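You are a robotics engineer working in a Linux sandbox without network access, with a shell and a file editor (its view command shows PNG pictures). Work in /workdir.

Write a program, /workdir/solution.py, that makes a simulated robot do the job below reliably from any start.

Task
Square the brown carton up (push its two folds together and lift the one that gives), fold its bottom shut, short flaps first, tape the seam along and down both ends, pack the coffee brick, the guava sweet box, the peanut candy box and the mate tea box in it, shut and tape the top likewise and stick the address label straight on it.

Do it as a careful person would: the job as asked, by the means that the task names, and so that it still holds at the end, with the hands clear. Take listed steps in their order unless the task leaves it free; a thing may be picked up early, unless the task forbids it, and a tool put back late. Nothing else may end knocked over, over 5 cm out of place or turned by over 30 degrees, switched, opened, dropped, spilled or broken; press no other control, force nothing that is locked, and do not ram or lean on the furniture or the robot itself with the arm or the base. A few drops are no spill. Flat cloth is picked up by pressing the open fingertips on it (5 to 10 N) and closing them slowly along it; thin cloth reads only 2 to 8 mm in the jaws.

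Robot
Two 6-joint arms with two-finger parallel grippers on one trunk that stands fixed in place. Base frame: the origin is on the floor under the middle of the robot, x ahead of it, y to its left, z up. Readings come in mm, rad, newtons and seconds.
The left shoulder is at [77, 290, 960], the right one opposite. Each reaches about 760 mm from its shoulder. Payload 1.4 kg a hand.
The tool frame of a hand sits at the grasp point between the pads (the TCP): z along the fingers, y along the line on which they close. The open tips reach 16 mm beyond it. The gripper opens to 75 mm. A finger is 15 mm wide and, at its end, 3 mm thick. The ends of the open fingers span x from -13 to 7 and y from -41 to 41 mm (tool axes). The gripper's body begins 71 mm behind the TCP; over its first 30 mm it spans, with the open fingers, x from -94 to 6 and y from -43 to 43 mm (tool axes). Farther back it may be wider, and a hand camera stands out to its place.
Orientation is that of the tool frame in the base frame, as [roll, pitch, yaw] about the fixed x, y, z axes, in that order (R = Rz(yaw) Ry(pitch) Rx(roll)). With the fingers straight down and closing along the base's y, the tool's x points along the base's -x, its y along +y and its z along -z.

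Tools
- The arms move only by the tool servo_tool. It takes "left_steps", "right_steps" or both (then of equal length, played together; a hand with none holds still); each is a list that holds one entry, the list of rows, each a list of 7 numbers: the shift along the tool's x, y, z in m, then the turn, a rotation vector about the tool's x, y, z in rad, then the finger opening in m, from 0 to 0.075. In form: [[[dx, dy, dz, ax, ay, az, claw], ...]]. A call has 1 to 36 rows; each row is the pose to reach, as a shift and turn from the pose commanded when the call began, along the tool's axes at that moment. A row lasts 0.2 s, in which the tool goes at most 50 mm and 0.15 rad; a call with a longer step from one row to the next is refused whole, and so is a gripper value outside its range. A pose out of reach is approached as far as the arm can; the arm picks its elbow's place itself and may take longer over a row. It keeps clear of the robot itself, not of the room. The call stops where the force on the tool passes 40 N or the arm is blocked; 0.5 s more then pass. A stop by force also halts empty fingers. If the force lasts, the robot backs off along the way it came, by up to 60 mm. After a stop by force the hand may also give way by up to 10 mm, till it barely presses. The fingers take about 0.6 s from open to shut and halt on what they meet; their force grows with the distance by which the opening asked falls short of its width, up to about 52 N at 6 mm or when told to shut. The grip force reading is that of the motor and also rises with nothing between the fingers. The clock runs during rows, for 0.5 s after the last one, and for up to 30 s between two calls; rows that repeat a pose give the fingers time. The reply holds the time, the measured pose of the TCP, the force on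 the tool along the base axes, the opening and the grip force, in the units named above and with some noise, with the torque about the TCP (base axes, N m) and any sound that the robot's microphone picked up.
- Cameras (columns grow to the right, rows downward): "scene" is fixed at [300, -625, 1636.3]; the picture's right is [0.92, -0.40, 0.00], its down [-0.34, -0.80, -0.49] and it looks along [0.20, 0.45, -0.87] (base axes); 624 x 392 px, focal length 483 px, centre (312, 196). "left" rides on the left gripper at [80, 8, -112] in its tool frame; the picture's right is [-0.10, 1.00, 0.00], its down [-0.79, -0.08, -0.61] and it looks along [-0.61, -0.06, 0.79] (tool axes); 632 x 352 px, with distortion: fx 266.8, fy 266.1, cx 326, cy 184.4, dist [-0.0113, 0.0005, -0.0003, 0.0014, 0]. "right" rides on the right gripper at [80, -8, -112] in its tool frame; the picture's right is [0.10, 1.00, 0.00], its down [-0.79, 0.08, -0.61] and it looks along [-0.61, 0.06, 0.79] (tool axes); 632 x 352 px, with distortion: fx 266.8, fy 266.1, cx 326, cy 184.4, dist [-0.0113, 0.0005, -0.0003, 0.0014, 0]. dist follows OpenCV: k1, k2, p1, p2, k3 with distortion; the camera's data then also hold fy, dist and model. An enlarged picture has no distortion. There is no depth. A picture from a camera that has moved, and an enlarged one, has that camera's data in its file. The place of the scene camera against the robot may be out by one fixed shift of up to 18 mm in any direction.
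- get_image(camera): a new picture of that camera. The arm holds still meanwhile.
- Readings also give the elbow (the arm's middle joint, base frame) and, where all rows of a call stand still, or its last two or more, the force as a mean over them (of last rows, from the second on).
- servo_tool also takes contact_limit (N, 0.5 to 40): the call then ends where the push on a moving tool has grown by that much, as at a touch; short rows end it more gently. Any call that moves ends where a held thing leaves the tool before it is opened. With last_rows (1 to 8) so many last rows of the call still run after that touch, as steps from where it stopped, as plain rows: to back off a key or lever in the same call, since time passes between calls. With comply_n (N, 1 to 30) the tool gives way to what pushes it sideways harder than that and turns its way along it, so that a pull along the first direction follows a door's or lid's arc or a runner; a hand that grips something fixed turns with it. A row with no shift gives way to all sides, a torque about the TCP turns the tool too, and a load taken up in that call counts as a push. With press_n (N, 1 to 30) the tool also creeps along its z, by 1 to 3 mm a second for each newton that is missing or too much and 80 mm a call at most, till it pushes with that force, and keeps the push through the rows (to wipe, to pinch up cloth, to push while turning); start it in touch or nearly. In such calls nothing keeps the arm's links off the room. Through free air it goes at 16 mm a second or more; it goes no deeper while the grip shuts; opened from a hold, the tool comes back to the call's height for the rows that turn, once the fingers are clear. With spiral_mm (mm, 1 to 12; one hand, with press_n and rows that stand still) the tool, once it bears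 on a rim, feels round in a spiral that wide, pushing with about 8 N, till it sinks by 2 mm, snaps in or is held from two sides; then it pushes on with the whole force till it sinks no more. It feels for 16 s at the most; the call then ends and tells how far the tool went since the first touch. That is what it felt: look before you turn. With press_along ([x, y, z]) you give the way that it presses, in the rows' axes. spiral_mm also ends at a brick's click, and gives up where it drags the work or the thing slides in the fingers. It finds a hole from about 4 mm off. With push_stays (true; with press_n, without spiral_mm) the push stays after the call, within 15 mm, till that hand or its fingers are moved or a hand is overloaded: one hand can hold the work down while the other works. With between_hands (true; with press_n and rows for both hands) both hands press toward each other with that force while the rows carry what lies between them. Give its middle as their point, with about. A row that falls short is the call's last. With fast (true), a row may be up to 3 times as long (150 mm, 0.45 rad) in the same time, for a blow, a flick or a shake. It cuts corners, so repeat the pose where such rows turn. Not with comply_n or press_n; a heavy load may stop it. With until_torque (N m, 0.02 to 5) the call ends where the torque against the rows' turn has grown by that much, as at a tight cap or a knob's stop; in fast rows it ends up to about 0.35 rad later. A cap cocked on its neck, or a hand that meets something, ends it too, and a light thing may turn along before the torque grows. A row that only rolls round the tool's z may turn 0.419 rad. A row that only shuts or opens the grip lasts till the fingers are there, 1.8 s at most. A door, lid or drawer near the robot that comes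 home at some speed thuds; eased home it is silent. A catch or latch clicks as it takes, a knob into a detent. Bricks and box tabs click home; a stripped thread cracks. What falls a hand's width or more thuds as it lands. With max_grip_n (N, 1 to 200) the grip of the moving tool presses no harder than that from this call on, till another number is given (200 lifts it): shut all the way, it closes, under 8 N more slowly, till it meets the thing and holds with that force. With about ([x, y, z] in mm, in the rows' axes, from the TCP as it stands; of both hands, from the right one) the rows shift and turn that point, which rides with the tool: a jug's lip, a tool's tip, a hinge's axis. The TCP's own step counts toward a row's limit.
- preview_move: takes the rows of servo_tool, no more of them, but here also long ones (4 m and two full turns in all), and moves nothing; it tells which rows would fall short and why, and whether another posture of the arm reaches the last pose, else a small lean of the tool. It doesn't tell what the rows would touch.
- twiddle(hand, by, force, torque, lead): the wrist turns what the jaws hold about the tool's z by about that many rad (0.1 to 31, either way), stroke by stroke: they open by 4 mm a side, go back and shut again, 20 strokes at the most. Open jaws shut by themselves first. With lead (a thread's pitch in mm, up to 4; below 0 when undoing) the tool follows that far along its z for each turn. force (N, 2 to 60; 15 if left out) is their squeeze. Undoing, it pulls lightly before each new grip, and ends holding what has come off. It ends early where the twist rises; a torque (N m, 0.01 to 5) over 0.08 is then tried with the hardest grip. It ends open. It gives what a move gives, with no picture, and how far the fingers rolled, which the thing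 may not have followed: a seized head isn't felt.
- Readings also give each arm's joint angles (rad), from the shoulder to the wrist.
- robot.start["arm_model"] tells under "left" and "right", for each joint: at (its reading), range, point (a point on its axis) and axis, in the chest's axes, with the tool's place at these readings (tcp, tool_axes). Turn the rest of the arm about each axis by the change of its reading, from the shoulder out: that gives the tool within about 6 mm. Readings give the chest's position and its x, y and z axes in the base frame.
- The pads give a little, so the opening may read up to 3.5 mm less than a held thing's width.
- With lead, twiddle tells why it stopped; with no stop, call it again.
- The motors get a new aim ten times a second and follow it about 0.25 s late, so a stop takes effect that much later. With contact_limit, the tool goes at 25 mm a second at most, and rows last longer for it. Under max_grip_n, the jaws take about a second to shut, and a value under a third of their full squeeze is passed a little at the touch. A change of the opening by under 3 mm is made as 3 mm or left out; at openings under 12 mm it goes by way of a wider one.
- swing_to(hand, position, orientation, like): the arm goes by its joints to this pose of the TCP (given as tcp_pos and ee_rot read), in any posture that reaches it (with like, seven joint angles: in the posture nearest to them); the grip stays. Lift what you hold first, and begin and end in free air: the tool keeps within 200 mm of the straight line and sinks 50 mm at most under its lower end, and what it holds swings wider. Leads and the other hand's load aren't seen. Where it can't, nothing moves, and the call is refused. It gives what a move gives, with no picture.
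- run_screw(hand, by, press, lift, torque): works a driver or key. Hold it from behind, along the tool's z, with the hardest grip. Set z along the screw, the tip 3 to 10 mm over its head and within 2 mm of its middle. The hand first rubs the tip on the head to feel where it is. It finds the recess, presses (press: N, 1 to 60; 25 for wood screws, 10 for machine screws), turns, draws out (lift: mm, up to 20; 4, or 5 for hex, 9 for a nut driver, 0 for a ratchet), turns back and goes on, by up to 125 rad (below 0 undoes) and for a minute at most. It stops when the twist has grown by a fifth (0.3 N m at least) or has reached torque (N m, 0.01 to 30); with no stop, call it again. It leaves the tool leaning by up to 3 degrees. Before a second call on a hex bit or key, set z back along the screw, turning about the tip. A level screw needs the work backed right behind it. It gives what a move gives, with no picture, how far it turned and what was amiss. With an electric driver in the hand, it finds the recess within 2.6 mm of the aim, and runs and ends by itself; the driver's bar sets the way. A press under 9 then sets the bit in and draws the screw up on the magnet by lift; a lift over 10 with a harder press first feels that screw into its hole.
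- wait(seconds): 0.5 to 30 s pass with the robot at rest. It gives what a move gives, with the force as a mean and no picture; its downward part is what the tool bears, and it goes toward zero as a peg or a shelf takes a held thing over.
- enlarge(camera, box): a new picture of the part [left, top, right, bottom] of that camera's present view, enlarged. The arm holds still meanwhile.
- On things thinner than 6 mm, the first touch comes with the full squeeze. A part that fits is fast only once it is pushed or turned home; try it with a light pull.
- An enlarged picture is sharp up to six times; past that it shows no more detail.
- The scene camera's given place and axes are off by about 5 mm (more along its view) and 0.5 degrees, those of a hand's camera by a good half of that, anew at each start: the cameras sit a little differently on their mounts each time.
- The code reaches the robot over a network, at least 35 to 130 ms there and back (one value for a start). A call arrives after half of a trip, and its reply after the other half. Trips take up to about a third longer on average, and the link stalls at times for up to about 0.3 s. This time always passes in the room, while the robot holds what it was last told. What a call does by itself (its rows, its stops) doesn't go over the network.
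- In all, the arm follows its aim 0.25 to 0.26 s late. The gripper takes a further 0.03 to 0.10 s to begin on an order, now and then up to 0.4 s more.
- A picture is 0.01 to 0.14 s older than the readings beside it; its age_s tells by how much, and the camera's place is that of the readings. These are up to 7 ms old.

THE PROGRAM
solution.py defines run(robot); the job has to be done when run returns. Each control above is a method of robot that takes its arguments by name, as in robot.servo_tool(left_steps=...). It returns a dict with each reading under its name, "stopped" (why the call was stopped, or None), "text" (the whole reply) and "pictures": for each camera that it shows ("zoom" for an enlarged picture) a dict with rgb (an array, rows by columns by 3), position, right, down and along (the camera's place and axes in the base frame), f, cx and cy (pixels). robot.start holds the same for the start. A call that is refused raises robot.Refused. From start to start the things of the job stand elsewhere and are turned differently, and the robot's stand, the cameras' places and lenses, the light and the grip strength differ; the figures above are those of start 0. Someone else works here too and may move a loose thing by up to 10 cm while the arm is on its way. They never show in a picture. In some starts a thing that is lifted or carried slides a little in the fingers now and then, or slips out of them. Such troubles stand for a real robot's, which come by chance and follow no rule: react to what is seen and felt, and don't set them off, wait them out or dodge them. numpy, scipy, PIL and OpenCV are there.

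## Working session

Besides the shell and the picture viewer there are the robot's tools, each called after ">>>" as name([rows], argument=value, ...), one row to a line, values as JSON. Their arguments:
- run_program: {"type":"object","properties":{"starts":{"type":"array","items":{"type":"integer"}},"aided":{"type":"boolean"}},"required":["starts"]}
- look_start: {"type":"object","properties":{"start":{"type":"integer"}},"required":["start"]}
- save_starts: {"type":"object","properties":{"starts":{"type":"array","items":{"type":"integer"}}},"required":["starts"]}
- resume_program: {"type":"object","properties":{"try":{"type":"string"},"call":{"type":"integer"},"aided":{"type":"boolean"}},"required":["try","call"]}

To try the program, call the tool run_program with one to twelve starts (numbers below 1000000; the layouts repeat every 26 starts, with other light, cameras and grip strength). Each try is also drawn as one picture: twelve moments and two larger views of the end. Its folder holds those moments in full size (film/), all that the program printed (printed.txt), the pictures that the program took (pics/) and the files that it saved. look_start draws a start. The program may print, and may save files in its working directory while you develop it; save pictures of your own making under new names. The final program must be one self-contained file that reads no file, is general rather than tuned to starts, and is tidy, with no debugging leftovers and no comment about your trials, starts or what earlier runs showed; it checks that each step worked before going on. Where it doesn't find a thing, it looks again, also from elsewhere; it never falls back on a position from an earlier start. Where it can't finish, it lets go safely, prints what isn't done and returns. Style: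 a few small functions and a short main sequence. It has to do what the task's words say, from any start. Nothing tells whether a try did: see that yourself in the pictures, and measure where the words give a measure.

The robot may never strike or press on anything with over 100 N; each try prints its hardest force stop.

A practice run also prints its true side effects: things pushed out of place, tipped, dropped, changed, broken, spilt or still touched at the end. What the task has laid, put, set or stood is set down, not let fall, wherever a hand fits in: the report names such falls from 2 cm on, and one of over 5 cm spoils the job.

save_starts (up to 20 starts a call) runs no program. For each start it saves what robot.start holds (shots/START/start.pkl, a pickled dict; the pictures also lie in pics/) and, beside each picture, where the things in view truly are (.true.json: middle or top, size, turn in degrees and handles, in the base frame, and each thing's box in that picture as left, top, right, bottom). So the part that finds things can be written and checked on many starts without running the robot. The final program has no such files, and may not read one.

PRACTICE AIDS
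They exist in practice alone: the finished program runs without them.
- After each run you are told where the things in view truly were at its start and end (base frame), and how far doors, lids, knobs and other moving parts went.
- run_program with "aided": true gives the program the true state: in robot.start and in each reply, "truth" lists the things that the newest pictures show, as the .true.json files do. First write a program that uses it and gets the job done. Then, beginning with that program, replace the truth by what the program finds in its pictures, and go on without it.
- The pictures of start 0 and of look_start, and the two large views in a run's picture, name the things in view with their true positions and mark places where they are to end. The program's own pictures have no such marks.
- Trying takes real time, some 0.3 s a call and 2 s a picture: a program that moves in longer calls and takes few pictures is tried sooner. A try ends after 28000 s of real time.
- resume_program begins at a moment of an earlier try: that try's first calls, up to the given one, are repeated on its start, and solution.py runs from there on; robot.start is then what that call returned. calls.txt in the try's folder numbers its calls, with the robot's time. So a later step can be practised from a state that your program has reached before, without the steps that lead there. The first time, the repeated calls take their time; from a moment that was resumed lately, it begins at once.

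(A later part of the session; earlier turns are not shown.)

```bash
cd /workdir && cat src/d_rig.py src/h_job.py src/i_handle.py
```

```text
# ---------------------------------------------------------------- moving

class Rig:
    """Moves the arms and takes pictures. Its poses are true ones: the joints' errors are taken out."""

    def __init__(self, robot):
        self.robot, self.now, self.heard = robot, robot.start, []
        self.zero, self.lead, self.trim = ({hand: np.zeros(6) for hand in SIDE} for _ in range(3))
        self.base = {hand: np.zeros(3) for hand in SIDE}
        self.mount = {camera: np.eye(4) for camera in (*SIDE, "scene")}
        self.table_tone = {camera: np.zeros(3) for camera in self.mount}
        self.jaw = {hand: self.width(hand) for hand in SIDE}
        self.weight = {hand: (0, TIP) for hand in SIDE}  # of what the hand carries, and where in its frame
        self.sent, self.aimed, self.goal, self.adrift = {}, {}, {}, set()
        for hand in SIDE:
            self.forget(hand)
        self.bracket = {hand: inv(self.sent[hand]) @ View(robot.start["pictures"][hand], hand).frame for hand in SIDE}

    def call(self, name, **args):
        reply = getattr(self.robot, name)(**args)
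        if "time_s" in reply:
            self.now = reply
            self.heard += reply.get("heard", "").replace(",", " ").split()
        return reply

    def motors(self, hand):
        turn = Rotation.from_euler("xyz", self.now[hand + "_ee_rot"]).as_matrix()
        return ik(hand, pose(self.now[hand + "_tcp_pos"], turn))

    def tool_at(self, hand, motors):
        return pose(self.base[hand]) @ fk(hand, motors + self.zero[hand] + sag(hand, motors))

    def motors_for(self, hand, tool):
        motors = ik(hand, pose(-self.base[hand]) @ tool) - self.zero[hand]
        return motors - sag(hand, motors)

    def read(self, hand):
        return self.tool_at(hand, self.motors(hand))

    def force(self, hand):
        return np.array(self.now.get(hand + "_mean force", self.now[hand + "_wrist_force"]), float)

    def width(self, hand):
        return self.now[hand + "_grip_width"]

    def forget(self, hand):
        """Takes the arm's present place for its aim, as the robot does after a stop."""
        self.aimed[hand], self.goal[hand] = self.motors(hand), self.read(hand)
        self.sent[hand] = fk(hand, self.aimed[hand])
        self.lead[hand], self.trim[hand] = np.zeros(6), np.zeros(6)
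        self.adrift.add(hand)

    def anchor(self, hand):
        """Sends the last pose as an absolute one, so that the rows, which are relative, start from a known one."""
        tool = self.sent[hand]
        with suppress(self.robot.Refused):
            if self.call("swing_to", hand=hand, position=list(tool[:3, 3]), like=list(self.now[hand + "_joint angles"]),
                         orientation=list(Rotation.from_matrix(tool[:3, :3]).as_euler("xyz")))["stopped"]:
                self.forget(hand)
            else:
                self.adrift.discard(hand)

    def room(self, hand, tool):
        """How many degrees the joint nearest to its end has left at this pose; 2 mm of reach count as a degree."""
        joints = self.motors_for(hand, tool)
        bend = joints[2] - STRAIGHT
        spare = (UPPER + FORE) * (1 - np.cos(bend / 2)) if bend > 0.01 else -apart(self.tool_at(hand, joints), tool)[0]
        return min(np.degrees(np.delete(np.minimum(joints - LOWEST, HIGHEST - joints), 2)).min(),
                   np.degrees(HIGHEST[2] - joints[2]), spare / 2 - 0.5)

    def leant(self, hand, tool, room=8.0, most=68):
        """The pose, leant away from the shoulder about its fingertips as little as it takes to reach it."""
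        tip = at(tool, TIP)
        tools = (tip_at(tip, rot(np.cross(tip - shoulder(hand), Z), lean) @ tool[:3, :3]) for lean in range(0, most + 1, 2))
        return best(tools, lambda other: self.room(hand, other), room)

    def drive(self, hand, tool):
        """The pose to send for a true one; each joint is led by its friction in the way that it goes."""
        weight, middle = self.weight[hand]
        joints = np.clip(self.motors_for(hand, loaded(hand, tool, weight * Z, middle)) + self.trim[hand], LOWEST, HIGHEST)
        self.lead[hand] = np.clip(self.lead[hand] + 3 * (joints - self.aimed[hand]), -FRICTION, FRICTION)
        self.aimed[hand] = joints
        return fk(hand, np.clip(joints + self.lead[hand], LOWEST, HIGHEST))

    def play(self, ways, jaws=None, hold=0, **options):
        """Sends a row for each pose in the hands' ways. Tells whether all of them were done."""
        for hand in self.adrift & set(ways):
            self.anchor(hand)
        jaws = {hand: float(np.clip((jaws or {}).get(hand, self.jaw[hand]), 0, 75)) for hand in ways}
        rows = [{hand: self.sent[hand] for hand in ways}]
        for tools in zip(*ways.values()):
            last, row = rows[-1], {hand: self.drive(hand, tool) for hand, tool in zip(ways, tools)}
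            count = int(max(max(apart(last[hand], row[hand]) / vec(48, 8.3)) for hand in ways)) + 1
            rows += [{hand: blend(last[hand], row[hand], (i + 1) / count) for hand in ways} for i in range(count)]
        rows += rows[-1:] * hold
        self.jaw.update(jaws)
        for first in range(1, len(rows), 36):
            part, steps = rows[first:first + 36], {}
            for hand in ways:
                shifts = [inv(self.sent[hand]) @ row[hand] for row in part]
                steps[hand + "_steps"] = [[[*(t[:3, 3] / 1000), *rotvec(t), jaws[hand] / 1000] for t in shifts]]
            reply = self.call("servo_tool", **steps, **options)
            self.sent.update(part[-1])
            if reply["stopped"] or "out of reach" in reply["text"]:
                for hand in SIDE:
                    self.forget(hand)
                return False
        self.goal.update({hand: way[-1] for hand, way in ways.items()})
        return True

    def move(self, ways, speed=150.0, spin=40.0, **options):
        """Straight moves through each hand's waypoints, both hands in step."""
        ways = {hand: [self.goal[hand], *np.reshape(way, (-1, 4, 4))] for hand, way in ways.items()}
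        rows = {hand: [] for hand in ways}
        for k in range(1, min(len(way) for way in ways.values())):
            seconds = max(max(apart(way[k - 1], way[k]) / vec(speed, spin)) for way in ways.values())
            count = int(seconds / 0.2 + 0.9) or 1
            for hand, way in ways.items():
                rows[hand] += [blend(way[k - 1], way[k], (i + 1) / count) for i in range(count)]
        return self.play(rows, **options)

    def go(self, hand, way, jaw=None, **options):
        return self.move({hand: way}, jaws=None if jaw is None else {hand: jaw}, **options)

    def shift(self, hand, by, **options):
        return self.go(hand, pose(by) @ self.goal[hand], **options)

    def grip(self, hand, jaw, **options):
        """Shuts or opens the fingers; gives the opening that they come to."""
        self.go(hand, self.goal[hand], jaw, hold=1, **options)
        return self.width(hand)

    def joint_way(self, hand, start, end):
        """The poses, a row apart, that follow a start on the straight way of the joints."""
        ends = self.motors_for(hand, start), self.motors_for(hand, end)
        way = [fk(hand, motors) for motors in np.linspace(*ends, 9)]
        count = int(8 * max(max(apart(a, b) / vec(44, 7.5)) for a, b in zip(way, way[1:]))) + 2
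        return [self.tool_at(hand, motors) for motors in np.linspace(*ends, count)[1:-1]] + [end]

    def swing(self, hand, tool, jaw=None, **options):
        self.trim[hand] = np.zeros(6)
        return self.play({hand: self.joint_way(hand, self.goal[hand], tool)}, None if jaw is None else {hand: jaw}, **options)

    def settle(self, hand, point=TIP):
        """In free air, takes out what a point of the tool is still off its goal."""
        for _ in range(2):
            if norm(at(self.read(hand), point) - at(self.goal[hand], point)) > 3.5:
                lacking = 0.8 * (self.motors_for(hand, self.goal[hand]) - self.motors(hand))
                self.trim[hand] += lacking
                self.aimed[hand] += 0.7 * lacking
                self.play({hand: [self.goal[hand]]}, hold=1)

    def photo(self, camera, box=None):
        reply = self.call("enlarge", camera=camera, box=box) if box else self.call("get_image", camera=camera)
        view = View(next(iter(reply["pictures"].values())), camera)
        view.told, view.table_tone = view.frame, self.table_tone[camera]
        if camera in SIDE:
            view.joints = ik(camera, view.told @ inv(self.bracket[camera]))
        view.frame = self.camera_pose(view)
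        view.hide([part for hand in SIDE for part in arm_at(hand, self.read(hand), arm_solids(hand, self.width(hand)))])
        return view

    def camera_pose(self, view):
        if view.camera not in SIDE:
            return view.told @ self.mount["scene"]
        return self.tool_at(view.camera, view.joints) @ self.bracket[view.camera] @ self.mount[view.camera]
# ---------------------------------------------------------------- the robot among the things

STAND = skin([block((-100, 135), (-450, 450), (700, 885))], 25)
SIGHT = unit(vec(-0.42, 0, 0.9))  # where a hand's camera sees best, in the tool's axes


class Missed(Trouble):
    """A grip or a push that failed, and may be tried again once the thing has been found anew."""

    def __init__(self, text, thing=None):
        super().__init__(text)
        self.thing = thing


class Job(Rig):
    """The rig, with what it knows of the things on the table."""

    def __init__(self, robot):
        super().__init__(robot)
        self.things, self.clutter, self.held = make_things(), np.zeros((0, 3)), {}
        self.carton, self.gun, self.label = (self.things[name] for name in ("carton", "tape gun", "label"))

    def play(self, ways, jaws=None, hold=0, **options):
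        done = super().play(ways, jaws, hold, **options)
        for hand, (thing, grip) in list(self.held.items()):
            thing.frame = self.read(hand) @ grip
            if hand in ways and not done and "left the tool" in self.now["text"]:
                self.let_go(hand)
                thing.fell = True
                raise Missed(f"the {thing.name} slipped out of the fingers", thing)
        return done

    def hold(self, hand, thing):
        self.held[hand], thing.fell = (thing, inv(self.read(hand)) @ thing.frame), False
        self.weight[hand] = (thing.weight, at(inv(self.read(hand)), thing.middle()))

    def let_go(self, hand):
        self.held.pop(hand, None)
        self.weight[hand] = (0, TIP)

    def carrying(self, hand, frame):
        """The tool's pose for the held thing to lie in this frame."""
        return frame @ inv(self.held[hand][1])

    def body(self, hand, tool, jaw=None):
        """Points all over an arm and its load."""
        parts = arm_skin(hand, 5 * round((self.jaw[hand] if jaw is None else jaw) / 5))
        if hand in self.held:
            thing, grip = self.held[hand]
            parts = parts + [(6, skin(thing.parts(grip), 15))]
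        return np.vstack(arm_at(hand, tool, parts))

    def obstacles(self, *but):
        """All but these things and hands, for measuring gaps."""
        loads = [thing for thing, _ in self.held.values()]
        things = [thing for thing in self.things.values() if thing not in (*but, *loads) and thing.frame is not None]
        arms = [self.body(hand, self.read(hand)) for hand in SIDE if hand not in but]
        return cKDTree(np.vstack([STAND, self.clutter, *arms, *(skin(thing.parts()) for thing in things)]))

    def ease(self, hand, tools, obstacles, jaw=None, enough=10.0):
        """The least of the joints' room (degrees) and half the gap to obstacles (mm) at these poses."""
        least = min(enough, *(self.room(hand, tool) for tool in tools))
        return min(least, *(gap(self.body(hand, tool, jaw), obstacles) / 2 - 2 for tool in tools)) if least > 0 else least

    def raised(self, hand, tool, by):
        return self.leant(hand, pose(by * Z) @ tool)

    def route(self, hand, tool, jaw):
        """The stops of a way to a pose that is clear of things."""
        obstacles, widest, start = self.obstacles(hand), max(self.jaw[hand], jaw or 0), self.goal[hand]

        @lru_cache(maxsize=None)
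        def leg(a, b):
            tools = self.joint_way(hand, stops[a], stops[b])
            clouds = (self.body(hand, tool, self.jaw[hand] if a == 0 else widest) for tool in tools)
            return min(min(gap(cloud, obstacles), cloud[:, 2].min() - TABLE + 5) for cloud in clouds)

        stops = [start, tool, tip_at((330, 340 * SIDE[hand], 1050), aim(0, 35))]
        stops += [self.raised(hand, end @ pose(-back * Z), up) for end in (start, tool) for back, up in ((0, 70), (70, 30), (30, 160))]
        choices = [[()] + [(k,) for k in group if self.room(hand, stops[k]) > 2] for group in ((2,), (3, 4, 5), (6, 7, 8))]
        routes = [(0, *first, *middle, *last, 1) for middle, first, last in product(*choices)]
        enough = min(22, leg(0, 0) - 3, leg(1, 1) - 3)
        route = best(sorted(routes, key=len), lambda route: min(map(leg, route, route[1:])), enough)
        return [stops[k] for k in route[1:]]

    def travel(self, hand, tool, jaw=None):
        """Goes to a pose through free air."""
        for _ in range(3):
            *stops, _ = self.route(hand, tool, jaw)
            if all(self.swing(hand, stop, jaw if k else None) for k, stop in enumerate(stops)):
                if self.swing(hand, tool, jaw, hold=2) and near_to(fk(hand, self.motors(hand)), self.sent[hand], 60, 15):
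                    return
            self.forget(hand)
            self.go(hand, self.raised(hand, self.goal[hand], 40), speed=60)
        raise Trouble(f"the {hand} arm is stopped on its way")

    def park(self, *hands):
        for hand in hands:
            if apart(self.goal[hand], parked(hand))[0] > 20:
                self.travel(hand, parked(hand), 75)

    def watching(self, hand, thing, turn=0):
        """A pose from which a hand's camera has a good view of a thing."""
        s, middle, obstacles, screens = SIDE[hand], thing.middle(), self.obstacles(hand), self.obstacles(*SIDE, thing)
        distance = 210 + max(norm(part - middle).max() for part in thing.parts())
        sights = [-rot(Z, s * (way + turn)) @ rot(Y, -steep) @ X for way, steep in product((115, 135, 95, 155, 180), (50, 65, 80))]
        clear = [sight for sight in sights if gap(middle - np.outer(range(45, 200, 8), sight), screens) > 12]
        tools = (tip_at(middle - distance * sight, axes(sight, rot(sight, spin) @ Z) @ axes(SIGHT, X).T, self.bracket[hand][:3, 3])
                 for sight, spin in product(clear or sights, range(0, 360, 30)))
        return best(tools, lambda tool: self.ease(hand, [tool], obstacles, 75, 15), 15)

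    def glance(self, thing, hands=SIDE):
        """Finds a thing anew from where the cameras are."""
        views = [self.photo(hand) for hand in hands] + self.scene_photos(thing)
        return fit(thing, views, [other for other in self.things.values() if other is not thing])

    def scene_photos(self, thing):
        spots = self.overview.pixels(np.vstack([np.vstack(part) for part in thing.parts()]))
        size = self.overview.free.shape[::-1]
        low, high = np.clip([spots.min(0) - 35, spots.max(0) + 35], 0, size).astype(int).tolist()
        return [self.photo("scene", low + high)] if min(np.subtract(high, low)) > 60 else []

    def look(self, thing, hands=None):
        """Finds a thing anew, with the hands drawn back to see it; from elsewhere too if need be."""
        if not hands:
            hands = SIDE if thing is self.carton else ["left" if thing.frame[1, 3] > -150 else "right"]
            self.park(*(hand for hand in SIDE if hand not in hands))
        for turn in (0, 30, -30, 15, 0):
            expected = thing.frame
            for hand in hands:
                self.travel(hand, self.watching(hand, thing, turn), 75)
            if self.glance(thing, hands) and apart(expected, thing.frame)[0] < 60:
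                return
        raise Trouble(f"the {thing.name} can't be found")


def gap(points, obstacles):
    return min(obstacles.query(points, distance_upper_bound=40)[0].min(), 40)


def best(choices, score, enough=np.inf):
    """The first choice whose score is enough, or else the one with the highest."""
    scored = []
    for choice in choices:
        scored.append((score(choice), choice))
        if scored[-1][0] >= enough:
            break
    return max(scored, key=lambda pair: pair[0])[1]
# ---------------------------------------------------------------- taking and putting

ASKEW = 10  # degrees by which a grip may lean and still hold
HANDLE = vec(-50, -17, 27)  # where the gun is gripped: ahead to move it, reversed to tape with it
AHEAD, REVERSED = [pose(HANDLE, aim(0, tilt)) for tilt in (16, 26, 36, 44)], pose(HANDLE, aim(180, -15))


def persist(job, thing, done, act, tries=4):
    """Acts, and looks at what came of it, till the thing is as it should be."""
    for _ in range(tries):
        if done():
            return
        try:
            act()
        except Missed as miss:
            recover(job, miss, thing)
        job.look(thing)
    if not done():
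        raise Trouble(f"the {thing.name} didn't come right in {tries} tries")


def recover(job, miss, but=None):
    print(f"Once more, as {miss}.")
    withdraw(job)
    if miss.thing not in (None, but):
        job.look(miss.thing)


def withdraw(job):
    """Opens the hands and draws them back."""
    for hand in (hand for hand in SIDE if not near_to(job.goal[hand], parked(hand), 20, 10)):
        job.let_go(hand)
        job.go(hand, job.read(hand), min(job.width(hand) + 16, 75), hold=3)
        job.go(hand, job.raised(hand, job.goal[hand] @ pose(-35 * Z), 45), speed=80)


def take(job, hand, thing, grip, jaw, widths, squeeze=200, way_in=55 * Z):
    """Takes a loose thing by a grip that is given in its frame; the fingers have to halt between two widths."""
    first = thing.frame
    for _ in range(3):
        seen = thing.frame
        job.travel(hand, job.leant(hand, pose(way_in) @ seen @ grip, 3), jaw)
        if not job.glance(thing, [hand]) or not near_to(first, thing.frame, 30, 12):
            raise Missed(f"the {thing.name} is no longer where it was", thing)
        if near_to(seen, thing.frame, 12, 8):
            break
    tool = job.leant(hand, thing.frame @ grip, 4, ASKEW)
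    job.go(hand, job.leant(hand, pose(0.7 * way_in) @ tool, 3), speed=60)
    job.settle(hand)
    there = job.go(hand, tool, contact_limit=12) and near_to(job.read(hand), tool, 16, 10)
    if not there or not widths[0] < job.grip(hand, 0, max_grip_n=squeeze) < widths[1]:
        raise Missed(f"the fingers didn't get hold of the {thing.name}", thing)
    off = inv(job.read(hand)) @ thing.frame @ grip
    thing.frame = job.read(hand) @ pose(off[:3, 3] * (1, 0, 1), spun(rotvec(off) * Y)) @ inv(grip)
    job.hold(hand, thing)


def put_down(job, hand, frame, jaw, above=30):
    tool = job.carrying(hand, frame)
    job.travel(hand, pose(above * Z) @ tool)
    job.settle(hand)
    job.go(hand, pose(4 * Z) @ tool, speed=60)
    job.let_go(hand)
    job.go(hand, tool, speed=20)
    job.grip(hand, jaw)
    job.go(hand, job.raised(hand, tool, 60))


def room_at_gun(job, frame, grip, up=30):
    return min(job.room("right", pose(z * Z) @ frame @ grip) for z in (0, up))


def take_gun(job, grip, up):
    take(job, "right", job.gun, grip, 60, (16, 30))
    job.go("right", job.leant("right", pose(up * Z) @ job.goal["right"], 2, ASKEW), speed=90)


def draw_gun_near(job):
    """Drags the gun by a slanting grip from where it can't be lifted."""
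    grips = [job.gun.frame @ pose(HANDLE + 8 * Z, aim(toward)) for toward in (0, 180)]
    tool = best((job.leant("right", grip, 4) for grip in grips), lambda tool: job.room("right", tool), 4)
    job.travel("right", job.raised("right", tool, 60), 70)
    job.go("right", tool, speed=50)
    job.grip("right", 0, max_grip_n=20)
    job.shift("right", 80 * unit((shoulder("right") - tool[:3, 3]) * (1, 0.5, 0)), speed=60)
    job.grip("right", 70)
    job.go("right", job.raised("right", job.goal["right"], 60))


def move_gun(job, place):
    """Sets the gun in a place; by stages, if the wrist can't turn it so far at once."""
    def room(how):
        return min(room_at_gun(job, frame, how[1]) for frame in (job.gun.frame, how[0]))

    def act():
        stages = [pose(place[:3, 3], blend(job.gun.frame, place, share)) for share in (1, 0.7, 0.4)]
        stage, grip = best(list(product(stages, [*AHEAD, REVERSED])), room, 3)
        if room((stage, grip)) < 0:
            draw_gun_near(job)
        else:
            take_gun(job, grip, 30)
            put_down(job, "right", stage, 60)

    persist(job, job.gun, lambda: near_to(job.gun.frame, place, 16, 8), act, 7)
```

```bash
cd /workdir && cat src/f_things.py src/k_flaps.py
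```

```text
# ---------------------------------------------------------------- the things

BOARD, FLAP = 3.5, 76.0
WALLS = ("near", "right", "far", "left")
GOODS = {"coffee brick": (75, 48, 40), "guava sweet box": (75, 50, 34), "peanut candy box": (72, 46, 38),
         "mate tea box": (70, 50, 40)}
ROLLER = vec(141, -50, 29)  # in the tape gun's frame
CARRIES = {"tray": GOODS, "feeder": ["label"]}
FEEDER = 75  # its height


class Thing:
    """Solids in a frame whose origin lies in the middle of their underside."""

    at_first = pose((0, 0, TABLE + FEEDER))  # about how it lies when the job begins, once it has come to rest

    def __init__(self, name, solids, paints, weight=0.0, floor=TABLE):
        self.name, self.solids, self.paints, self.weight, self.floor = name, solids, paints.split(), weight, floor
        self.frame, self.angles, self.seen, self.fell = None, {}, None, False

    def shape(self):
        return self.solids

    def parts(self, frame=None):
        return [at(self.frame if frame is None else frame, solid) for solid in self.shape()]

    def corners(self):
        return at(self.frame, np.vstack([solid.reshape(-1, 3) for solid in self.shape()]))

    def middle(self):
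        corners = self.corners()
        return (corners.min(0) + corners.max(0)) / 2

    def yaw(self):
        return heading(self.frame[:3, 0])

    def seated(self, frame):
        return flat(*frame[:2, 3], self.floor or frame[2, 3], heading(frame[:3, 0]))

    def like(self, frame, **angles):
        """A copy that has come to rest from this frame."""
        twin = copy(self)
        twin.angles = self.angles | angles
        twin.frame = twin.seated(frame)
        return twin

    def turned(self, degrees):
        return self.like(pose(self.frame[:3, 3], rot(Z, degrees) @ self.frame[:3, :3]))

    def ranges(self):
        """The least and the most of each angle that is free."""
        return {}

    def turns(self):
        return range(0, 360, 30) if len(self.shape()) > 1 else range(-60, 91, 30)

    def stances(self):
        """How it may lie if a step has gone wrong."""
        return [self, self.seen] if self.seen else []


class Box(Thing):
    """One of the goods. After a fall it may lie on its side or stand on its end."""

    def __init__(self, name, paint):
        solid = block(*np.outer(GOODS[name], (-0.5, 0.5)))
        self.lies = [lie - lie[..., 2].min() * Z for lie in (solid, solid @ rot(X, 90), solid @ rot(Y, 90))]
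        super().__init__(name, self.lies[:1], paint, 1.5, TABLE + 3.5)

    def height(self):
        return self.solids[0][..., 2].max()

    def stances(self):
        twins = [copy(self) for _ in self.lies if self.fell]
        for twin, lie in zip(twins, self.lies):
            twin.solids = [lie]
        return twins or super().stances()


def hinge(wall, corner):
    """The frame at the upper edge of a carton's wall, inside: x along it, y inward."""
    ways = [200 * X, 150 * rot(Z, corner) @ X]
    ways += [-way for way in ways]
    k = WALLS.index(wall)
    return pose(ways[k - 1] / 2 + (47 if k % 2 else 50.5) * Z, axes(Z, ways[k]))


@lru_cache(maxsize=1000)
def panels(wall, corner, upper, lower):
    """A wall and its two flaps, at these angles."""
    half, free = (100, 100) if wall in ("near", "far") else (75, 71.5)
    frame, flap = hinge(wall, corner), block((-free, free), (-BOARD, 0), (0, FLAP))
    high = 2 * frame[2, 3]
    return [at(frame, block((-half, half), (-BOARD, 0), (-high, 0))), at(frame @ pose(turn=rot(X, -upper)), flap),
            at(frame @ pose(-high * Z, rot(Y, 180) @ rot(X, -lower)), flap)]


class Carton(Thing):
    """Its frame lies amid the walls: x from left to right, z toward the end whose flaps are worked on."""

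    at_first = pose(turn=rot(Z, -90) @ rot(X, 90))

    def __init__(self):
        super().__init__("carton", [], "card", 0.6)
        self.angles = dict.fromkeys(WALLS, 0.0) | {"corner": 2.0}  # of these flaps, and between the walls
        self.other_end = 0.0  # the angle of the other flaps

    def hinge(self, wall):
        return hinge(wall, self.angles["corner"])

    def flap(self, wall, angle=None):
        """The frame of a flap on the table: z from its hinge to its edge."""
        return self.frame @ self.hinge(wall) @ pose(turn=rot(X, -(self.angles[wall] if angle is None else angle)))

    def shape(self):
        return sum((panels(wall, self.angles["corner"], self.angles[wall], self.other_end) for wall in WALLS), []) + self.solids

    def folded(self, *walls):
        return min(self.angles[wall] for wall in walls)

    def stands(self):
        return self.frame[2, 2] > 0.7

    def seated(self, frame):
        return self.placed(*frame[:2, 3], heading(frame[:3, 0]), 0 if frame[2, 2] > 0.7 else 90)

    def ranges(self):
        flaps = dict.fromkeys(("near", "far", "left", "right") if self.stands() else (), (-25, 90))
        return ({"corner": (45 if self.stands() else 2, 110)} if self.other_end < 45 else {}) | flaps

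    def turns(self):
        return range(0, 360, 30) if self.angles["corner"] < 50 else range(-60, 91, 30)

    def stances(self):
        loose = self.seen and self.other_end < 45 and not self.stands()
        return super().stances() + [self.like(self.frame, corner=corner) for corner in (2, 18, 36, 56, 80) if loose]

    def placed(self, x, y, yaw, pitch=0.0, up=0.0):
        """Its frame on the table, or up above it; with a pitch of 90 it lies, its open end to the robot."""
        turn = rot(Z, yaw) @ rot(X, pitch)
        return pose((x, y, TABLE + up - min((solid @ turn[2]).min() for solid in self.shape())), turn)


def make_things():
    gun = [drum(33, 8, 55, (4, 54)), drum(33, 8, 37.5, (54, 55)), block((-152, -25), (-28, -6), (13, 45)),
           drum(*ROLLER[:2], 12.5, (4, 54))]
    things = [Carton(), Thing("tape gun", gun, "yellow red red black", 5.0),
              Thing("label", [block((-50, 50), (-35, 35), (0, 0.3))], "white", floor=None),
              Thing("feeder", [block((-51, 59), (-60, 60), (0, FEEDER))], "black")]
    things += map(Box, reversed(GOODS), ("green", "yellow", "pink", "brown"))
    things += [Thing("tray", [block((-100, 100), (-85, 85), (0, 12))], "steel")]
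    return {thing.name: thing for thing in things}
# ---------------------------------------------------------------- standing the carton up, and folding its flaps

FOLD_YAW, TAPE_YAW = -88, -48


def station(job, yaw):
    """Where the carton stands to be worked on: in line with the tray, and clear of it and of the feeder."""
    edge = min(nearest_corner(job, name)[1] for name in ("tray", "feeder"))
    half = np.abs(rot(Z, yaw)[1]) @ (103.5, 78.5, 0)
    x = 430 if yaw == TAPE_YAW else np.clip(job.things["tray"].frame[0, 3] - 20, 420, 445)
    return x, min(-216, edge - half - 20), yaw


def edge_grip(along, slant, turn, out=62):
    """A pinch on a flap, in its frame; with no slant the fingers point at the hinge."""
    z = rot(Y, -slant) @ -Z
    return pose((along, -BOARD / 2, out), axes(z, np.cross(turn * Y, z)))


def pinch(job, hand, way, jaw=32):
    job.travel(hand, way[0], jaw)
    job.settle(hand)
    job.go(hand, way[1:], speed=60)
    if not 1.2 < job.grip(hand, 0, max_grip_n=200) < 8:
        raise Missed("the fingers didn't get hold of a flap")


def rest_angle(most):
    """Where a flap comes to rest that has been folded so far."""
    return 0.575 * most - 6.9


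def stand_up(job):
    """Lifts the lying carton by its uppermost flap, and sets it down with its open end up."""
    carton, obstacles, end = job.carton, job.obstacles(*SIDE, job.carton), vec(*station(job, FOLD_YAW))
    start, flap = vec(*carton.frame[:2, 3], carton.yaw()), carton.flap("far")
    frames = [carton.placed(*(end + pitch / 80 * (start - end)), pitch, 14) for pitch in (76, 60, 40, 20, 0)]

    def way(how):
        along, slant, dip = how
        tool = flap @ edge_grip(along, slant, -1)
        first = pose(tool[:3, 3], rot(carton.frame[:3, 0], -dip) @ tool[:3, :3])
        return [pose(flap[:3, :3] @ (20, -12, 45)) @ first, first] + [frame @ inv(carton.frame) @ tool for frame in frames]

    tools = way(best(list(product((40, 20, 60), (-60, -50, -70), (12, 18))), lambda how: job.ease("left", way(how), obstacles, 30), 8))
    job.park("right")
    pinch(job, "left", tools[:2])
    job.hold("left", carton)
    job.go("left", tools[2:], speed=100, spin=30)
    job.shift("left", -15 * Z, speed=40)
    job.let_go("left")
    job.grip("left", 25)
    job.go("left", job.raised("left", job.goal["left"], 50), speed=70)
    carton.frame = carton.placed(*end)


def crease(job, wall):
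    """Folds a short flap halfway by a pinch. So creased, it keeps the walls square."""
    carton, obstacles = job.carton, job.obstacles(*SIDE, job.carton)
    others = cKDTree(skin([part for part in carton.parts()[0:3] + carton.parts()[6:9]], 6))
    first = carton.angles[wall]

    def way(how, angles=(0, 0.5, 1)):
        return [carton.flap(wall, first + share * (52 - first)) @ edge_grip(*how[1:]) for share in angles]

    def ease(how):
        least = job.ease(how[0], way(how), obstacles, 5)
        return min(least, gap(job.body(how[0], way(how)[-1], 5), others) * 1.5) if least > 3 else least

    how = best(list(product(("right", "left"), (-25, 25, -10, 10), (15, -15, 30, -30), (1, -1))), ease, 10)
    hand, tools = how[0], way(how, np.linspace(0, 1, 6))
    job.park(other(hand))
    pinch(job, hand, [job.raised(hand, tools[0], 48), tools[0]])
    job.go(hand, tools[1:] + tools[4:1:-1], speed=60, spin=30)
    job.grip(hand, 20)
    job.go(hand, job.raised(hand, tools[2] @ pose(-15 * Z), 40), speed=80)
    carton.angles[wall] = rest_angle(52)


def other(hand):
    return "left" if hand == "right" else "right"


def fold_short_flaps(job, most):
    """Pushes both short flaps in at once, so that the light carton stays in its place."""
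    carton = job.carton

    def tool(hand, angle, off=7):
        toward = np.interp(angle, (20, 85), (10, 6) if hand == "left" else (165, 178)) + carton.yaw()
        spot = at(carton.flap(hand, angle), (0, -off, np.interp(angle, (60, 100), (52, 46))))
        return tip_at(spot, aim(toward, np.interp(angle, (20, 90, 140), (45, 40, 34))))

    first = carton.folded("left", "right")
    for hand in ("right", "left"):
        job.travel(hand, job.raised(hand, tool(hand, first, 26), 50), 0)
    job.move({hand: tool(hand, first, 22) for hand in SIDE})
    job.move({hand: [tool(hand, angle) for angle in np.linspace(first + 5, most, 12)] for hand in SIDE}, speed=60, hold=1)
    job.move({hand: [tool(hand, angle) for angle in np.linspace(most, 70, 5)] + [job.raised(hand, tool(hand, 70), 75)] for hand in SIDE}, speed=80)
    carton.angles.update(left=rest_angle(most - 8), right=rest_angle(most - 8))


def by_its_end(carton, wall, angle, out=0):
    """The left hand's pinch on the left end of a long flap."""
    k = 1 if wall == "far" else -1
    return carton.flap(wall, angle) @ edge_grip(k * (86 + out), -k * 75, -k, 56 + out / 4)


def fold_long_flap(job, wall, then_to=None):
    """Rolls a long flap in by its end, while the right hand keeps the short ones down till it covers them."""
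    carton = job.carton
    first = carton.angles[wall]
    palm = carton.frame @ tip_at((-44, -18 if wall == "far" else 18, 49), aim(180, 45, 180), (-5, 0, 16))
    obstacles = job.obstacles(*SIDE, carton)
    most = best(range(96, 71, -3), lambda angle: job.ease("left", [by_its_end(carton, wall, angle)], obstacles, 5), 1.5)
    pinch(job, "left", [by_its_end(carton, wall, first, 45), by_its_end(carton, wall, first)], 36)
    if carton.folded("left", "right") < 80:
        job.travel("right", pose(95 * Z) @ palm, 0)
        job.go("right", palm, speed=60)
        job.go("left", [by_its_end(carton, wall, angle) for angle in np.linspace(first, 31, 4)], spin=30)
        job.go("right", [pose(100 * Z) @ palm, job.raised("right", pose(140 * carton.frame[:3, 0]) @ palm, 70)], speed=90)
        first = 31
    job.go("left", [by_its_end(carton, wall, angle) for angle in (*np.linspace(first, most, 7), *np.linspace(most, 42, 4))], spin=30)
    carton.angles.update({wall: 40, "left": 87, "right": 87})
    if then_to is not None:
        slide(job, then_to)
    job.grip("left", 25)
    job.go("left", by_its_end(carton, wall, 42, 45))


def slide(job, place):
    """Slides the carton to a place by the flap that the left hand holds."""
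    grip = inv(job.carton.frame) @ job.goal["left"]
    job.go("left", [blend(job.carton.frame, place, share) @ grip for share in (0.25, 0.5, 0.75, 1)], speed=60, spin=25)
    job.carton.frame = place


def reposition(job, yaw):
    """Sees to it that the standing carton is at its station."""
    carton, place = job.carton, job.carton.placed(*station(job, yaw))

    def act():
        way, aimed = [by_its_end(carton, "near", carton.angles["near"], out) for out in (45, 0)], place
        if carton.folded("left") <= 13:  # no room at the end: the pinch comes from above, where the flap gives way
            way = [carton.flap("far") @ edge_grip(40, -60, -1, out) for out in (110, 62)]
            aimed = pose(np.clip(place[0, 3] - carton.frame[0, 3], -10, 10) * X) @ place
        away = aimed @ inv(carton.frame) @ way[0]
        pinch(job, "left", way, 36)
        slide(job, aimed)
        job.grip("left", 25)
        job.go("left", away)

    persist(job, carton, lambda: near_to(carton.frame, place, 18, 7), act)


def set_upright(job):
    persist(job, job.carton, job.carton.stands, lambda: stand_up(job))


def fold_flaps(job):
    """Folds the short flaps, then the long ones, which stay ajar till they are held for the tape."""
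    carton, empty = job.carton, job.carton.other_end < 45
    for wall in ("right", "left") if empty else ():
        persist(job, carton, lambda: carton.folded(wall) > 13, lambda: crease(job, wall))
    reposition(job, FOLD_YAW)
    persist(job, carton, lambda: carton.folded("left", "right") > 52, lambda: fold_short_flaps(job, 142 if empty else 130))
    reposition(job, FOLD_YAW)
    persist(job, carton, lambda: carton.folded("far") > 27, lambda: fold_long_flap(job, "far"))
    place = carton.placed(*station(job, TAPE_YAW))
    persist(job, carton, lambda: carton.folded("near") > 27, lambda: fold_long_flap(job, "near", place))
    reposition(job, TAPE_YAW)


def end_pushes(axis, pitch, push=0.0, off=0.0, share=1.0):
    """Both hands at the carton's end walls: the left turns it with open fingertips, the right is the pivot."""
    hows = {"left": (27 + pitch, 10, 0), "right": vec(60, 68, 205) + share * vec(-15, -23, -25)}
    tools = {}
    for hand, (swung, slant, roll) in hows.items():
        s = SIDE[hand]
        clear = rot(Z, min(0, -56 - heading(axis[:3, 0])) * (hand == "left"))  # of the robot's trunk
        turn = clear @ rot(X, swung) @ rot(Y, s * slant) @ axes(s * X, -Z) @ rot(Z, roll)
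        tools[hand] = loaded(hand, axis @ tip_at(-s * (103.5 + off) * X, turn), s * push * axis[:3, 0])
    return tools


def together(rows):
    return {hand: [row[hand] for row in rows] for hand in SIDE}


def tip_over(job):
    """Lays the carton on its side, its taped end away from the robot."""
    carton, (x, y, yaw) = job.carton, station(job, FOLD_YAW + 3)

    def axis(frame):
        return flat(*at(frame, (0, -33, 1.5)), heading(frame[:3, 0]))

    def on_the_way(pitch, up):
        return axis(carton.placed(x, y, yaw, pitch, up))

    start = axis(carton.frame)
    for hand, tool in end_pushes(start, 0, off=24, share=0).items():
        job.travel(hand, tool @ pose(-10 * Z), 54 if hand == "left" else 0)
    job.move(end_pushes(start, 0, off=18, share=0))
    job.move(end_pushes(start, 0, 13, share=0), speed=30)
    job.move(together([end_pushes(blend(start, on_the_way(0, 0), share), 0, 13, share=share) for share in (0.25, 0.5, 0.75, 1)]), speed=80, spin=30)
    job.move(together([end_pushes(on_the_way(pitch, 16), pitch, 13) for pitch in range(0, -91, -10)]), speed=70, spin=30)
    job.move(together([end_pushes(on_the_way(-90, -2), -90, 13), end_pushes(on_the_way(-90, 0), -90, off=25)]), speed=40)
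    job.move(end_pushes(on_the_way(-90, 60), -90, off=30))
    carton.angles.update(dict.fromkeys(WALLS, 0.0), corner=90.0)
    carton.other_end, carton.solids = 90.0, []
    carton.frame = carton.placed(x, y, yaw, 90)


def turn_over(job):
    persist(job, job.carton, lambda: job.carton.other_end > 45, lambda: tip_over(job))
    set_upright(job)
```

```bash
cd /workdir && cat src/l_tape.py src/m_pack.py src/n_label.py src/z_main.py
```

```text
# ---------------------------------------------------------------- taping

STRIP = block((-103, 103), (-24, 24), (54, 54.6))
FLEX = 4.0  # by how much the roller is read deeper than it lies when it presses


def seam(carton):
    """The frame in the middle of the shut end; the tape is drawn along its x."""
    return carton.frame @ flat(0, 0, 54, 180)


def hold_shut(job):
    """The left hand gathers both long flaps between its open fingers, and presses them down."""
    carton = job.carton
    tool = seam(carton) @ tip_at((30, 0, 0), aim(180, 55))
    between = np.mean([at(carton.flap(wall), (0, -BOARD, FLAP)) for wall in ("near", "far")], 0) - carton.frame[:3, 3]
    job.travel("left", pose((*between[:2], 80)) @ tool, 75)
    job.settle("left")
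    job.go("left", pose((*between[:2], 40)) @ tool, speed=40)
    job.go("left", pose(15 * Z) @ tool, 55, speed=30)
    job.go("left", loaded("left", pose(2 * Z) @ tool, -24 * Z), speed=30)
    carton.angles.update(near=90.0, far=90.0)


def hold_aside(job):
    """The left hand makes way for the gun, and goes on pressing beside the seam."""
    line = seam(job.carton)
    tool = line @ tip_at((10, -56, 2), aim(138, 65, -90))
    job.go("left", pose(25 * Z + 20 * line[:3, 0]) @ job.read("left"), speed=80)
    job.go("left", pose(25 * Z) @ tool, 0)
    job.go("left", loaded("left", tool, -24 * Z), speed=40)


def gun_at(job, x, z, lean, push=(0, 0, 0), off=(0, 0, 0)):
    """The right hand's pose for the roller to lie at a place by the seam, and to push there."""
    line = seam(job.carton)
    frame = line @ pose(vec(x, 0, z) + off, rot(Y, -lean) @ axes(Y, -Z)) @ pose(-ROLLER)
    return loaded("right", job.carrying("right", frame), line[:3, :3] @ push, at(job.held["right"][1], ROLLER))


def hover(job, *places):
    job.go("right", [gun_at(job, *place) for place in places], speed=60, spin=30, hold=1)
    job.settle("right", at(job.held["right"][1], ROLLER))


def unrolled(job):
    """The most rips that were heard with no snap between them; the roll gives one for each 20 mm that stick."""
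    return max(piece.count("rip") for piece in " ".join(job.heard).split("snap"))


def roll(job, inward, force, places, rips):
    """Presses the tape on place by place, harder where it doesn't take, till so many rips are heard.
    Tells whether they were, and how far the face has given way."""
    off = FLEX * inward
    job.heard.clear()
    for number, (x, z, lean) in enumerate(places):
        due = min(unrolled(job) + 1, number + 1, rips)
        for more in (0, 1, 2.5):
            job.go("right", gun_at(job, x, z, lean, (force + more) * inward, off), speed=25, spin=25, hold=1)
            error = at(inv(seam(job.carton)) @ job.gun.frame, ROLLER) - (x, 0, z)
            off = np.where(inward, np.clip(error, -15, 15), np.clip(off - 0.6 * error, -25, 25))
            if error @ inward > 20:
                return False, 0
            if unrolled(job) >= due:
                break
        if min(unrolled(job), number + 1) >= rips:
            break
    return unrolled(job) >= rips, off @ inward - FLEX


def draw_tape(job):
    """Rolls the tape up the right end, along the seam in two stretches, and down the left end. Tells where it took."""
    def along(*xs):
        return [(x, 12.5, np.interp(x, (-30, 45, 90), (0, -16, -32))) for x in xs]

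    job.travel("right", gun_at(job, -165, 10, 12))
    hover(job, (-136, -54, 12))
    up, slid = roll(job, X, 4.5, [(-116, z, 12) for z in (-52, -36, -18, -11, -61)], 3)
    job.carton.frame = job.carton.frame @ pose(-slid * X)
    hover(job, (-128, -14, 12), (-122, 25, 5), (-90, 25, 0))
    first, _ = roll(job, -Z, 7, along(-90, -68, -50, -30, -24), 4)
    hold_aside(job)
    second, _ = roll(job, -Z, 7, along(-7, 10, 30, 50, 70, 89, 95), 6)
    hover(job, (92, 26, -36), (134, 22, -54), (132, -20, -56))
    edge, _ = roll(job, -X, 4.5, [(116, -20, -56)], 1)
    hover(job, (132, -20, -56), (132, -35, -56))  # lifted, as it would catch on the wall's edge
    down, _ = roll(job, -X, 4.5, [(116, z, -56) for z in (-35, -50, -57)], 2)
    job.go("right", [gun_at(job, 134, -40, -56), gun_at(job, 150, 50, -40)], speed=60)
    job.go("left", job.raised("left", job.read("left") @ pose(-40 * Z), 30))
    return [up, first, second, edge and down]


def tape(job):
    carton, gun, taped = job.carton, job.gun, np.zeros(4, bool)

    def shut():
        return carton.folded("near", "far") > 75

    def act():
        if max(carton.angles["near"], carton.angles["far"]) < 70:
            reposition(job, TAPE_YAW)
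        gun_aside(job, [skin([drum(*carton.frame[:2, 3], 245, (740, 760))])], [AHEAD[2], REVERSED])
        hold_shut(job)
        job.look(carton, ["right"])
        if not shut():
            raise Missed("the long flaps didn't shut")
        park = gun.frame
        take_gun(job, REVERSED, 60)
        taped[draw_tape(job)] = True
        carton.solids = [STRIP]
        job.travel("left", job.watching("left", carton), 75)
        put_down(job, "right", park, 60)
        job.look(gun, ["right"])

    persist(job, carton, lambda: shut() and taped.all(), act, 9)
# ---------------------------------------------------------------- packing

PITCH = 12  # of the hand in the carton, which lifts its camera over the flap
SLOTS = [vec(x, y, -47) for y in (40, -24) for x in (44, -44)]  # on the carton's floor


def box_grip(good, end, pitch):
    """Fingers on a box's long sides, the camera over one end."""
    return flat(0, 0, good.height(), 90 - 90 * end) @ tip_at((-14, 0, -16), aim(180, -pitch))


def grip_for(job, hand, good, frames, obstacles, least, leans=(0, 6, ASKEW)):
    """The most upright grip with which a hand has room at a box in these frames; None if there is none."""
    pitches = (12, 4, 20, -4) if hand == "right" else (0, 12, -12, 24, -24, -36)
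    for lean, pitch, end in product(leans, pitches, (1, -1)):
        tools = (job.leant(hand, pose(up * Z) @ frame @ box_grip(good, end, pitch), 4, most)
                 for up, most in ((0, lean), (45, 20)) for frame in frames)
        if all(job.ease(hand, [tool], obstacles, 65) > least for tool in tools):
            return end, pitch


def take_box(job, hand, good, how):
    take(job, hand, good, box_grip(good, *how), 72, (28, 58), squeeze=12)
    job.go(hand, job.leant(hand, pose(50 * Z) @ job.goal[hand], 3), speed=100)


def free_places(job, good):
    """Places for a box on the tray's floor or on the table, those nearest to the right shoulder first."""
    tray = job.things["tray"]
    others, outline = job.obstacles(*SIDE, good, tray), np.vstack(good.solids[0])
    spots = sorted(product(range(300, 481, 20), range(-120, 141, 20)), key=lambda spot: norm(spot - shoulder("right")[:2]))
    for (x, y), yaw in product(spots, (135, 90, 0)):
        corners = np.abs(at(inv(tray.frame) @ flat(x, y, TABLE, yaw), outline))[:, :2] - (100, 85)
        on_tray, beside = corners.max() < -8, corners.min(0).max() > 14 and x > nearest_corner(job, "tray")[0] + 5
        place = flat(x, y, TABLE + 4 * on_tray, yaw)
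        if (on_tray or beside) and gap(skin(good.parts(place)), others) > 18:
            yield place


def bring_near(job, good, least):
    """The left hand sets a box where the right one can take it. Tells whether there was such a place."""
    obstacles = job.obstacles(*SIDE, good, job.things["tray"])
    if not grip_for(job, "left", good, [good.frame], obstacles, least):
        return False
    for lean, place in product((2, 6), free_places(job, good)):
        if grip_for(job, "right", good, [place], obstacles, 3, [lean]):
            for turned in (place, place @ flat(0, 0, 0, 180)):
                if how := grip_for(job, "left", good, [good.frame, turned], obstacles, least):
                    job.park("right")
                    take_box(job, "left", good, how)
                    put_down(job, "left", turned, job.width("left") + 17, above=45)
                    job.look(good)
                    return True
    return False


def inside(carton, good):
    return all(np.abs(at(inv(carton.frame), good.middle())) < (85, 62, 35))


def open_slots(carton, goods):
    """Where a box can lie in the carton: in the free slots, or else on a flat box that fills one."""
    packed, free, filled = [at(inv(carton.frame), skin(good.parts())) for good in goods], [], []
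    for slot in SLOTS:
        there = [points - slot for points in packed if (np.abs(points - slot)[:, :2] < (33, 20)).all(1).any()]
        if not there:
            free.append(slot)
        elif len(there) == 1 and norm(there[0].mean(0)[:2]) < 18 and there[0][:, 2].max() < 45:
            filled.append(slot + np.ptp(there[0][:, 2]) * Z)
    return free + filled or SLOTS


def put_in(job, good, how, slot):
    carton, home, floor = job.carton, good.frame, TABLE + 54 + slot[2]
    job.park("left")
    take_box(job, "right", good, how)
    off = at(job.held["right"][1] @ box_grip(good, *how), TIP) - TIP
    lean = rot(X, np.interp(slot[1], (-24, 40), (-4, 12)))  # keeps the hand off the long walls
    tool = carton.frame @ pose(slot, lean) @ box_grip(good, np.sign(slot[0]), PITCH) @ pose(-off[0] * X)
    tool = pose((floor + 2 - good.parts(tool @ job.held["right"][1])[0][..., 2].min()) * Z) @ tool
    inward = -carton.frame[:3, :3] @ (slot * (0.5, 0.5, 0))
    way = [job.raised("right", pose(inward) @ tool, TABLE + 202 - floor), pose(90 * Z + inward / 2) @ tool, pose(45 * Z) @ tool]
    job.travel("right", way[0])
    job.go("right", way[1:], speed=100)
    job.settle("right")
    job.go("right", tool, contact_limit=10)
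    if job.read("right")[2, 3] > tool[2, 3] + 12:
        job.go("right", way[::-1], speed=100)
        put_down(job, "right", home, 72, above=50)
        good.fell = True
        raise Missed(f"the {good.name} came down on something", good)
    job.let_go("right")
    job.grip("right", job.width("right") + 10)
    job.go("right", way[::-1], speed=100)
    good.frame, good.floor = carton.frame @ pose(slot), floor
    if not job.glance(good, ["right"]):
        job.look(good)


def pack(job):
    """Packs the goods in the order asked; one that no hand can get at waits till the others have made room."""
    goods, carton, misses = [job.things[name] for name in GOODS], job.carton, 0
    for _ in range(20):
        waiting = [good for good in goods if not inside(carton, good)]
        if not waiting:
            for name in GOODS:
                del job.things[name]
            return
        reposition(job, FOLD_YAW)
        for least, good in product((3, 1, 0), waiting):
            try:
                if how := grip_for(job, "right", good, [good.frame], job.obstacles(*SIDE, good, job.things["tray"]), least):
                    slots = open_slots(carton, goods)
                    put_in(job, good, how, slots[misses // 3 % len(slots)])
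                    job.look(carton, ["right"])
                    misses = 0
                elif not bring_near(job, good, least):
                    continue
            except Missed as miss:
                recover(job, miss)
                misses += 1
            break
    raise Trouble("not all of the goods are in the carton")
# ---------------------------------------------------------------- the label

LABEL_GRIP = tip_at((-33, 0, 0), aim(0, 68, 90))


def label_place(carton):
    """On the near long flap, lengthwise."""
    return carton.frame @ flat(0, -34, 54, 0)


def dab(job, place, x):
    tool = tip_at(at(place, (x, 0, 0)), aim(10))
    job.go("right", [pose(max(0, 15 - job.read("right")[2, 3] + tool[2, 3]) * Z) @ job.read("right"), pose(12 * Z) @ tool], speed=70)
    job.go("right", loaded("right", tool, -7 * Z), speed=30)


def stick_label(job):
    label, place = job.label, label_place(job.carton)
    along = label.frame[:3, 0]
    take(job, "left", label, LABEL_GRIP, 36, (-5, 5), way_in=-45 * (label.frame @ LABEL_GRIP)[:3, 2])
    job.shift("left", 30 * Z - 60 * along, speed=40)
    tool = job.carrying("left", pose(5 * Z) @ place)
    job.travel("left", pose(60 * Z) @ tool)
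    job.go("left", pose(25 * Z) @ tool, speed=50)
    job.settle("left")
    job.go("left", tool, speed=40)
    job.travel("right", tip_at(at(place, (32, 0, 60)), aim(10)), 30)
    dab(job, place, 32)
    job.let_go("left")
    job.grip("left", 16)
    job.go("left", pose(5 * Z - 30 * place[:3, 0]) @ tool, speed=30)
    job.go("left", pose(30 * Z - 70 * place[:3, 0]) @ tool)
    job.park("left")
    for x in (10, -15, -38):
        dab(job, place, x)
    job.shift("right", 70 * Z)
    label.frame = place


def label_carton(job):
    persist(job, job.label, lambda: near_to(job.label.frame, label_place(job.carton), 25, 10), lambda: stick_label(job))
# ---------------------------------------------------------------- the job

def get_ready(job):
    views = survey(job)
    points = calibrate(job, views)
    if not find_things(job, views) and not find_things(job, survey(job, aside=50)):
        raise Trouble("some things can't be found: " + ", ".join(name for name, thing in job.things.items() if not thing.seen))
    job.overview, job.clutter, job.gun_home = views[0], clutter(job, points), job.gun.frame


def shut_bottom(job):
    set_upright(job)
    fold_flaps(job)


def put_gun_back(job):
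    move_gun(job, job.gun_home)


STEPS = (("find the things", get_ready), ("square the carton up", square_up), ("fold its bottom shut", shut_bottom),
         ("tape its bottom", tape), ("turn it over", turn_over), ("pack the goods", pack), ("fold its top shut", fold_flaps),
         ("tape its top", tape), ("stick the label on", label_carton), ("put the tape gun back", put_gun_back))


def run(robot):
    job = Job(robot)
    for number, (_, step) in enumerate(STEPS):
        try:
            step(job)
        except Trouble as trouble:
            print(f"Stopped, as {trouble}. Not done:", ", ".join(words for words, _ in STEPS[number:]))
            withdraw(job)
            break
    job.park(*SIDE)
```

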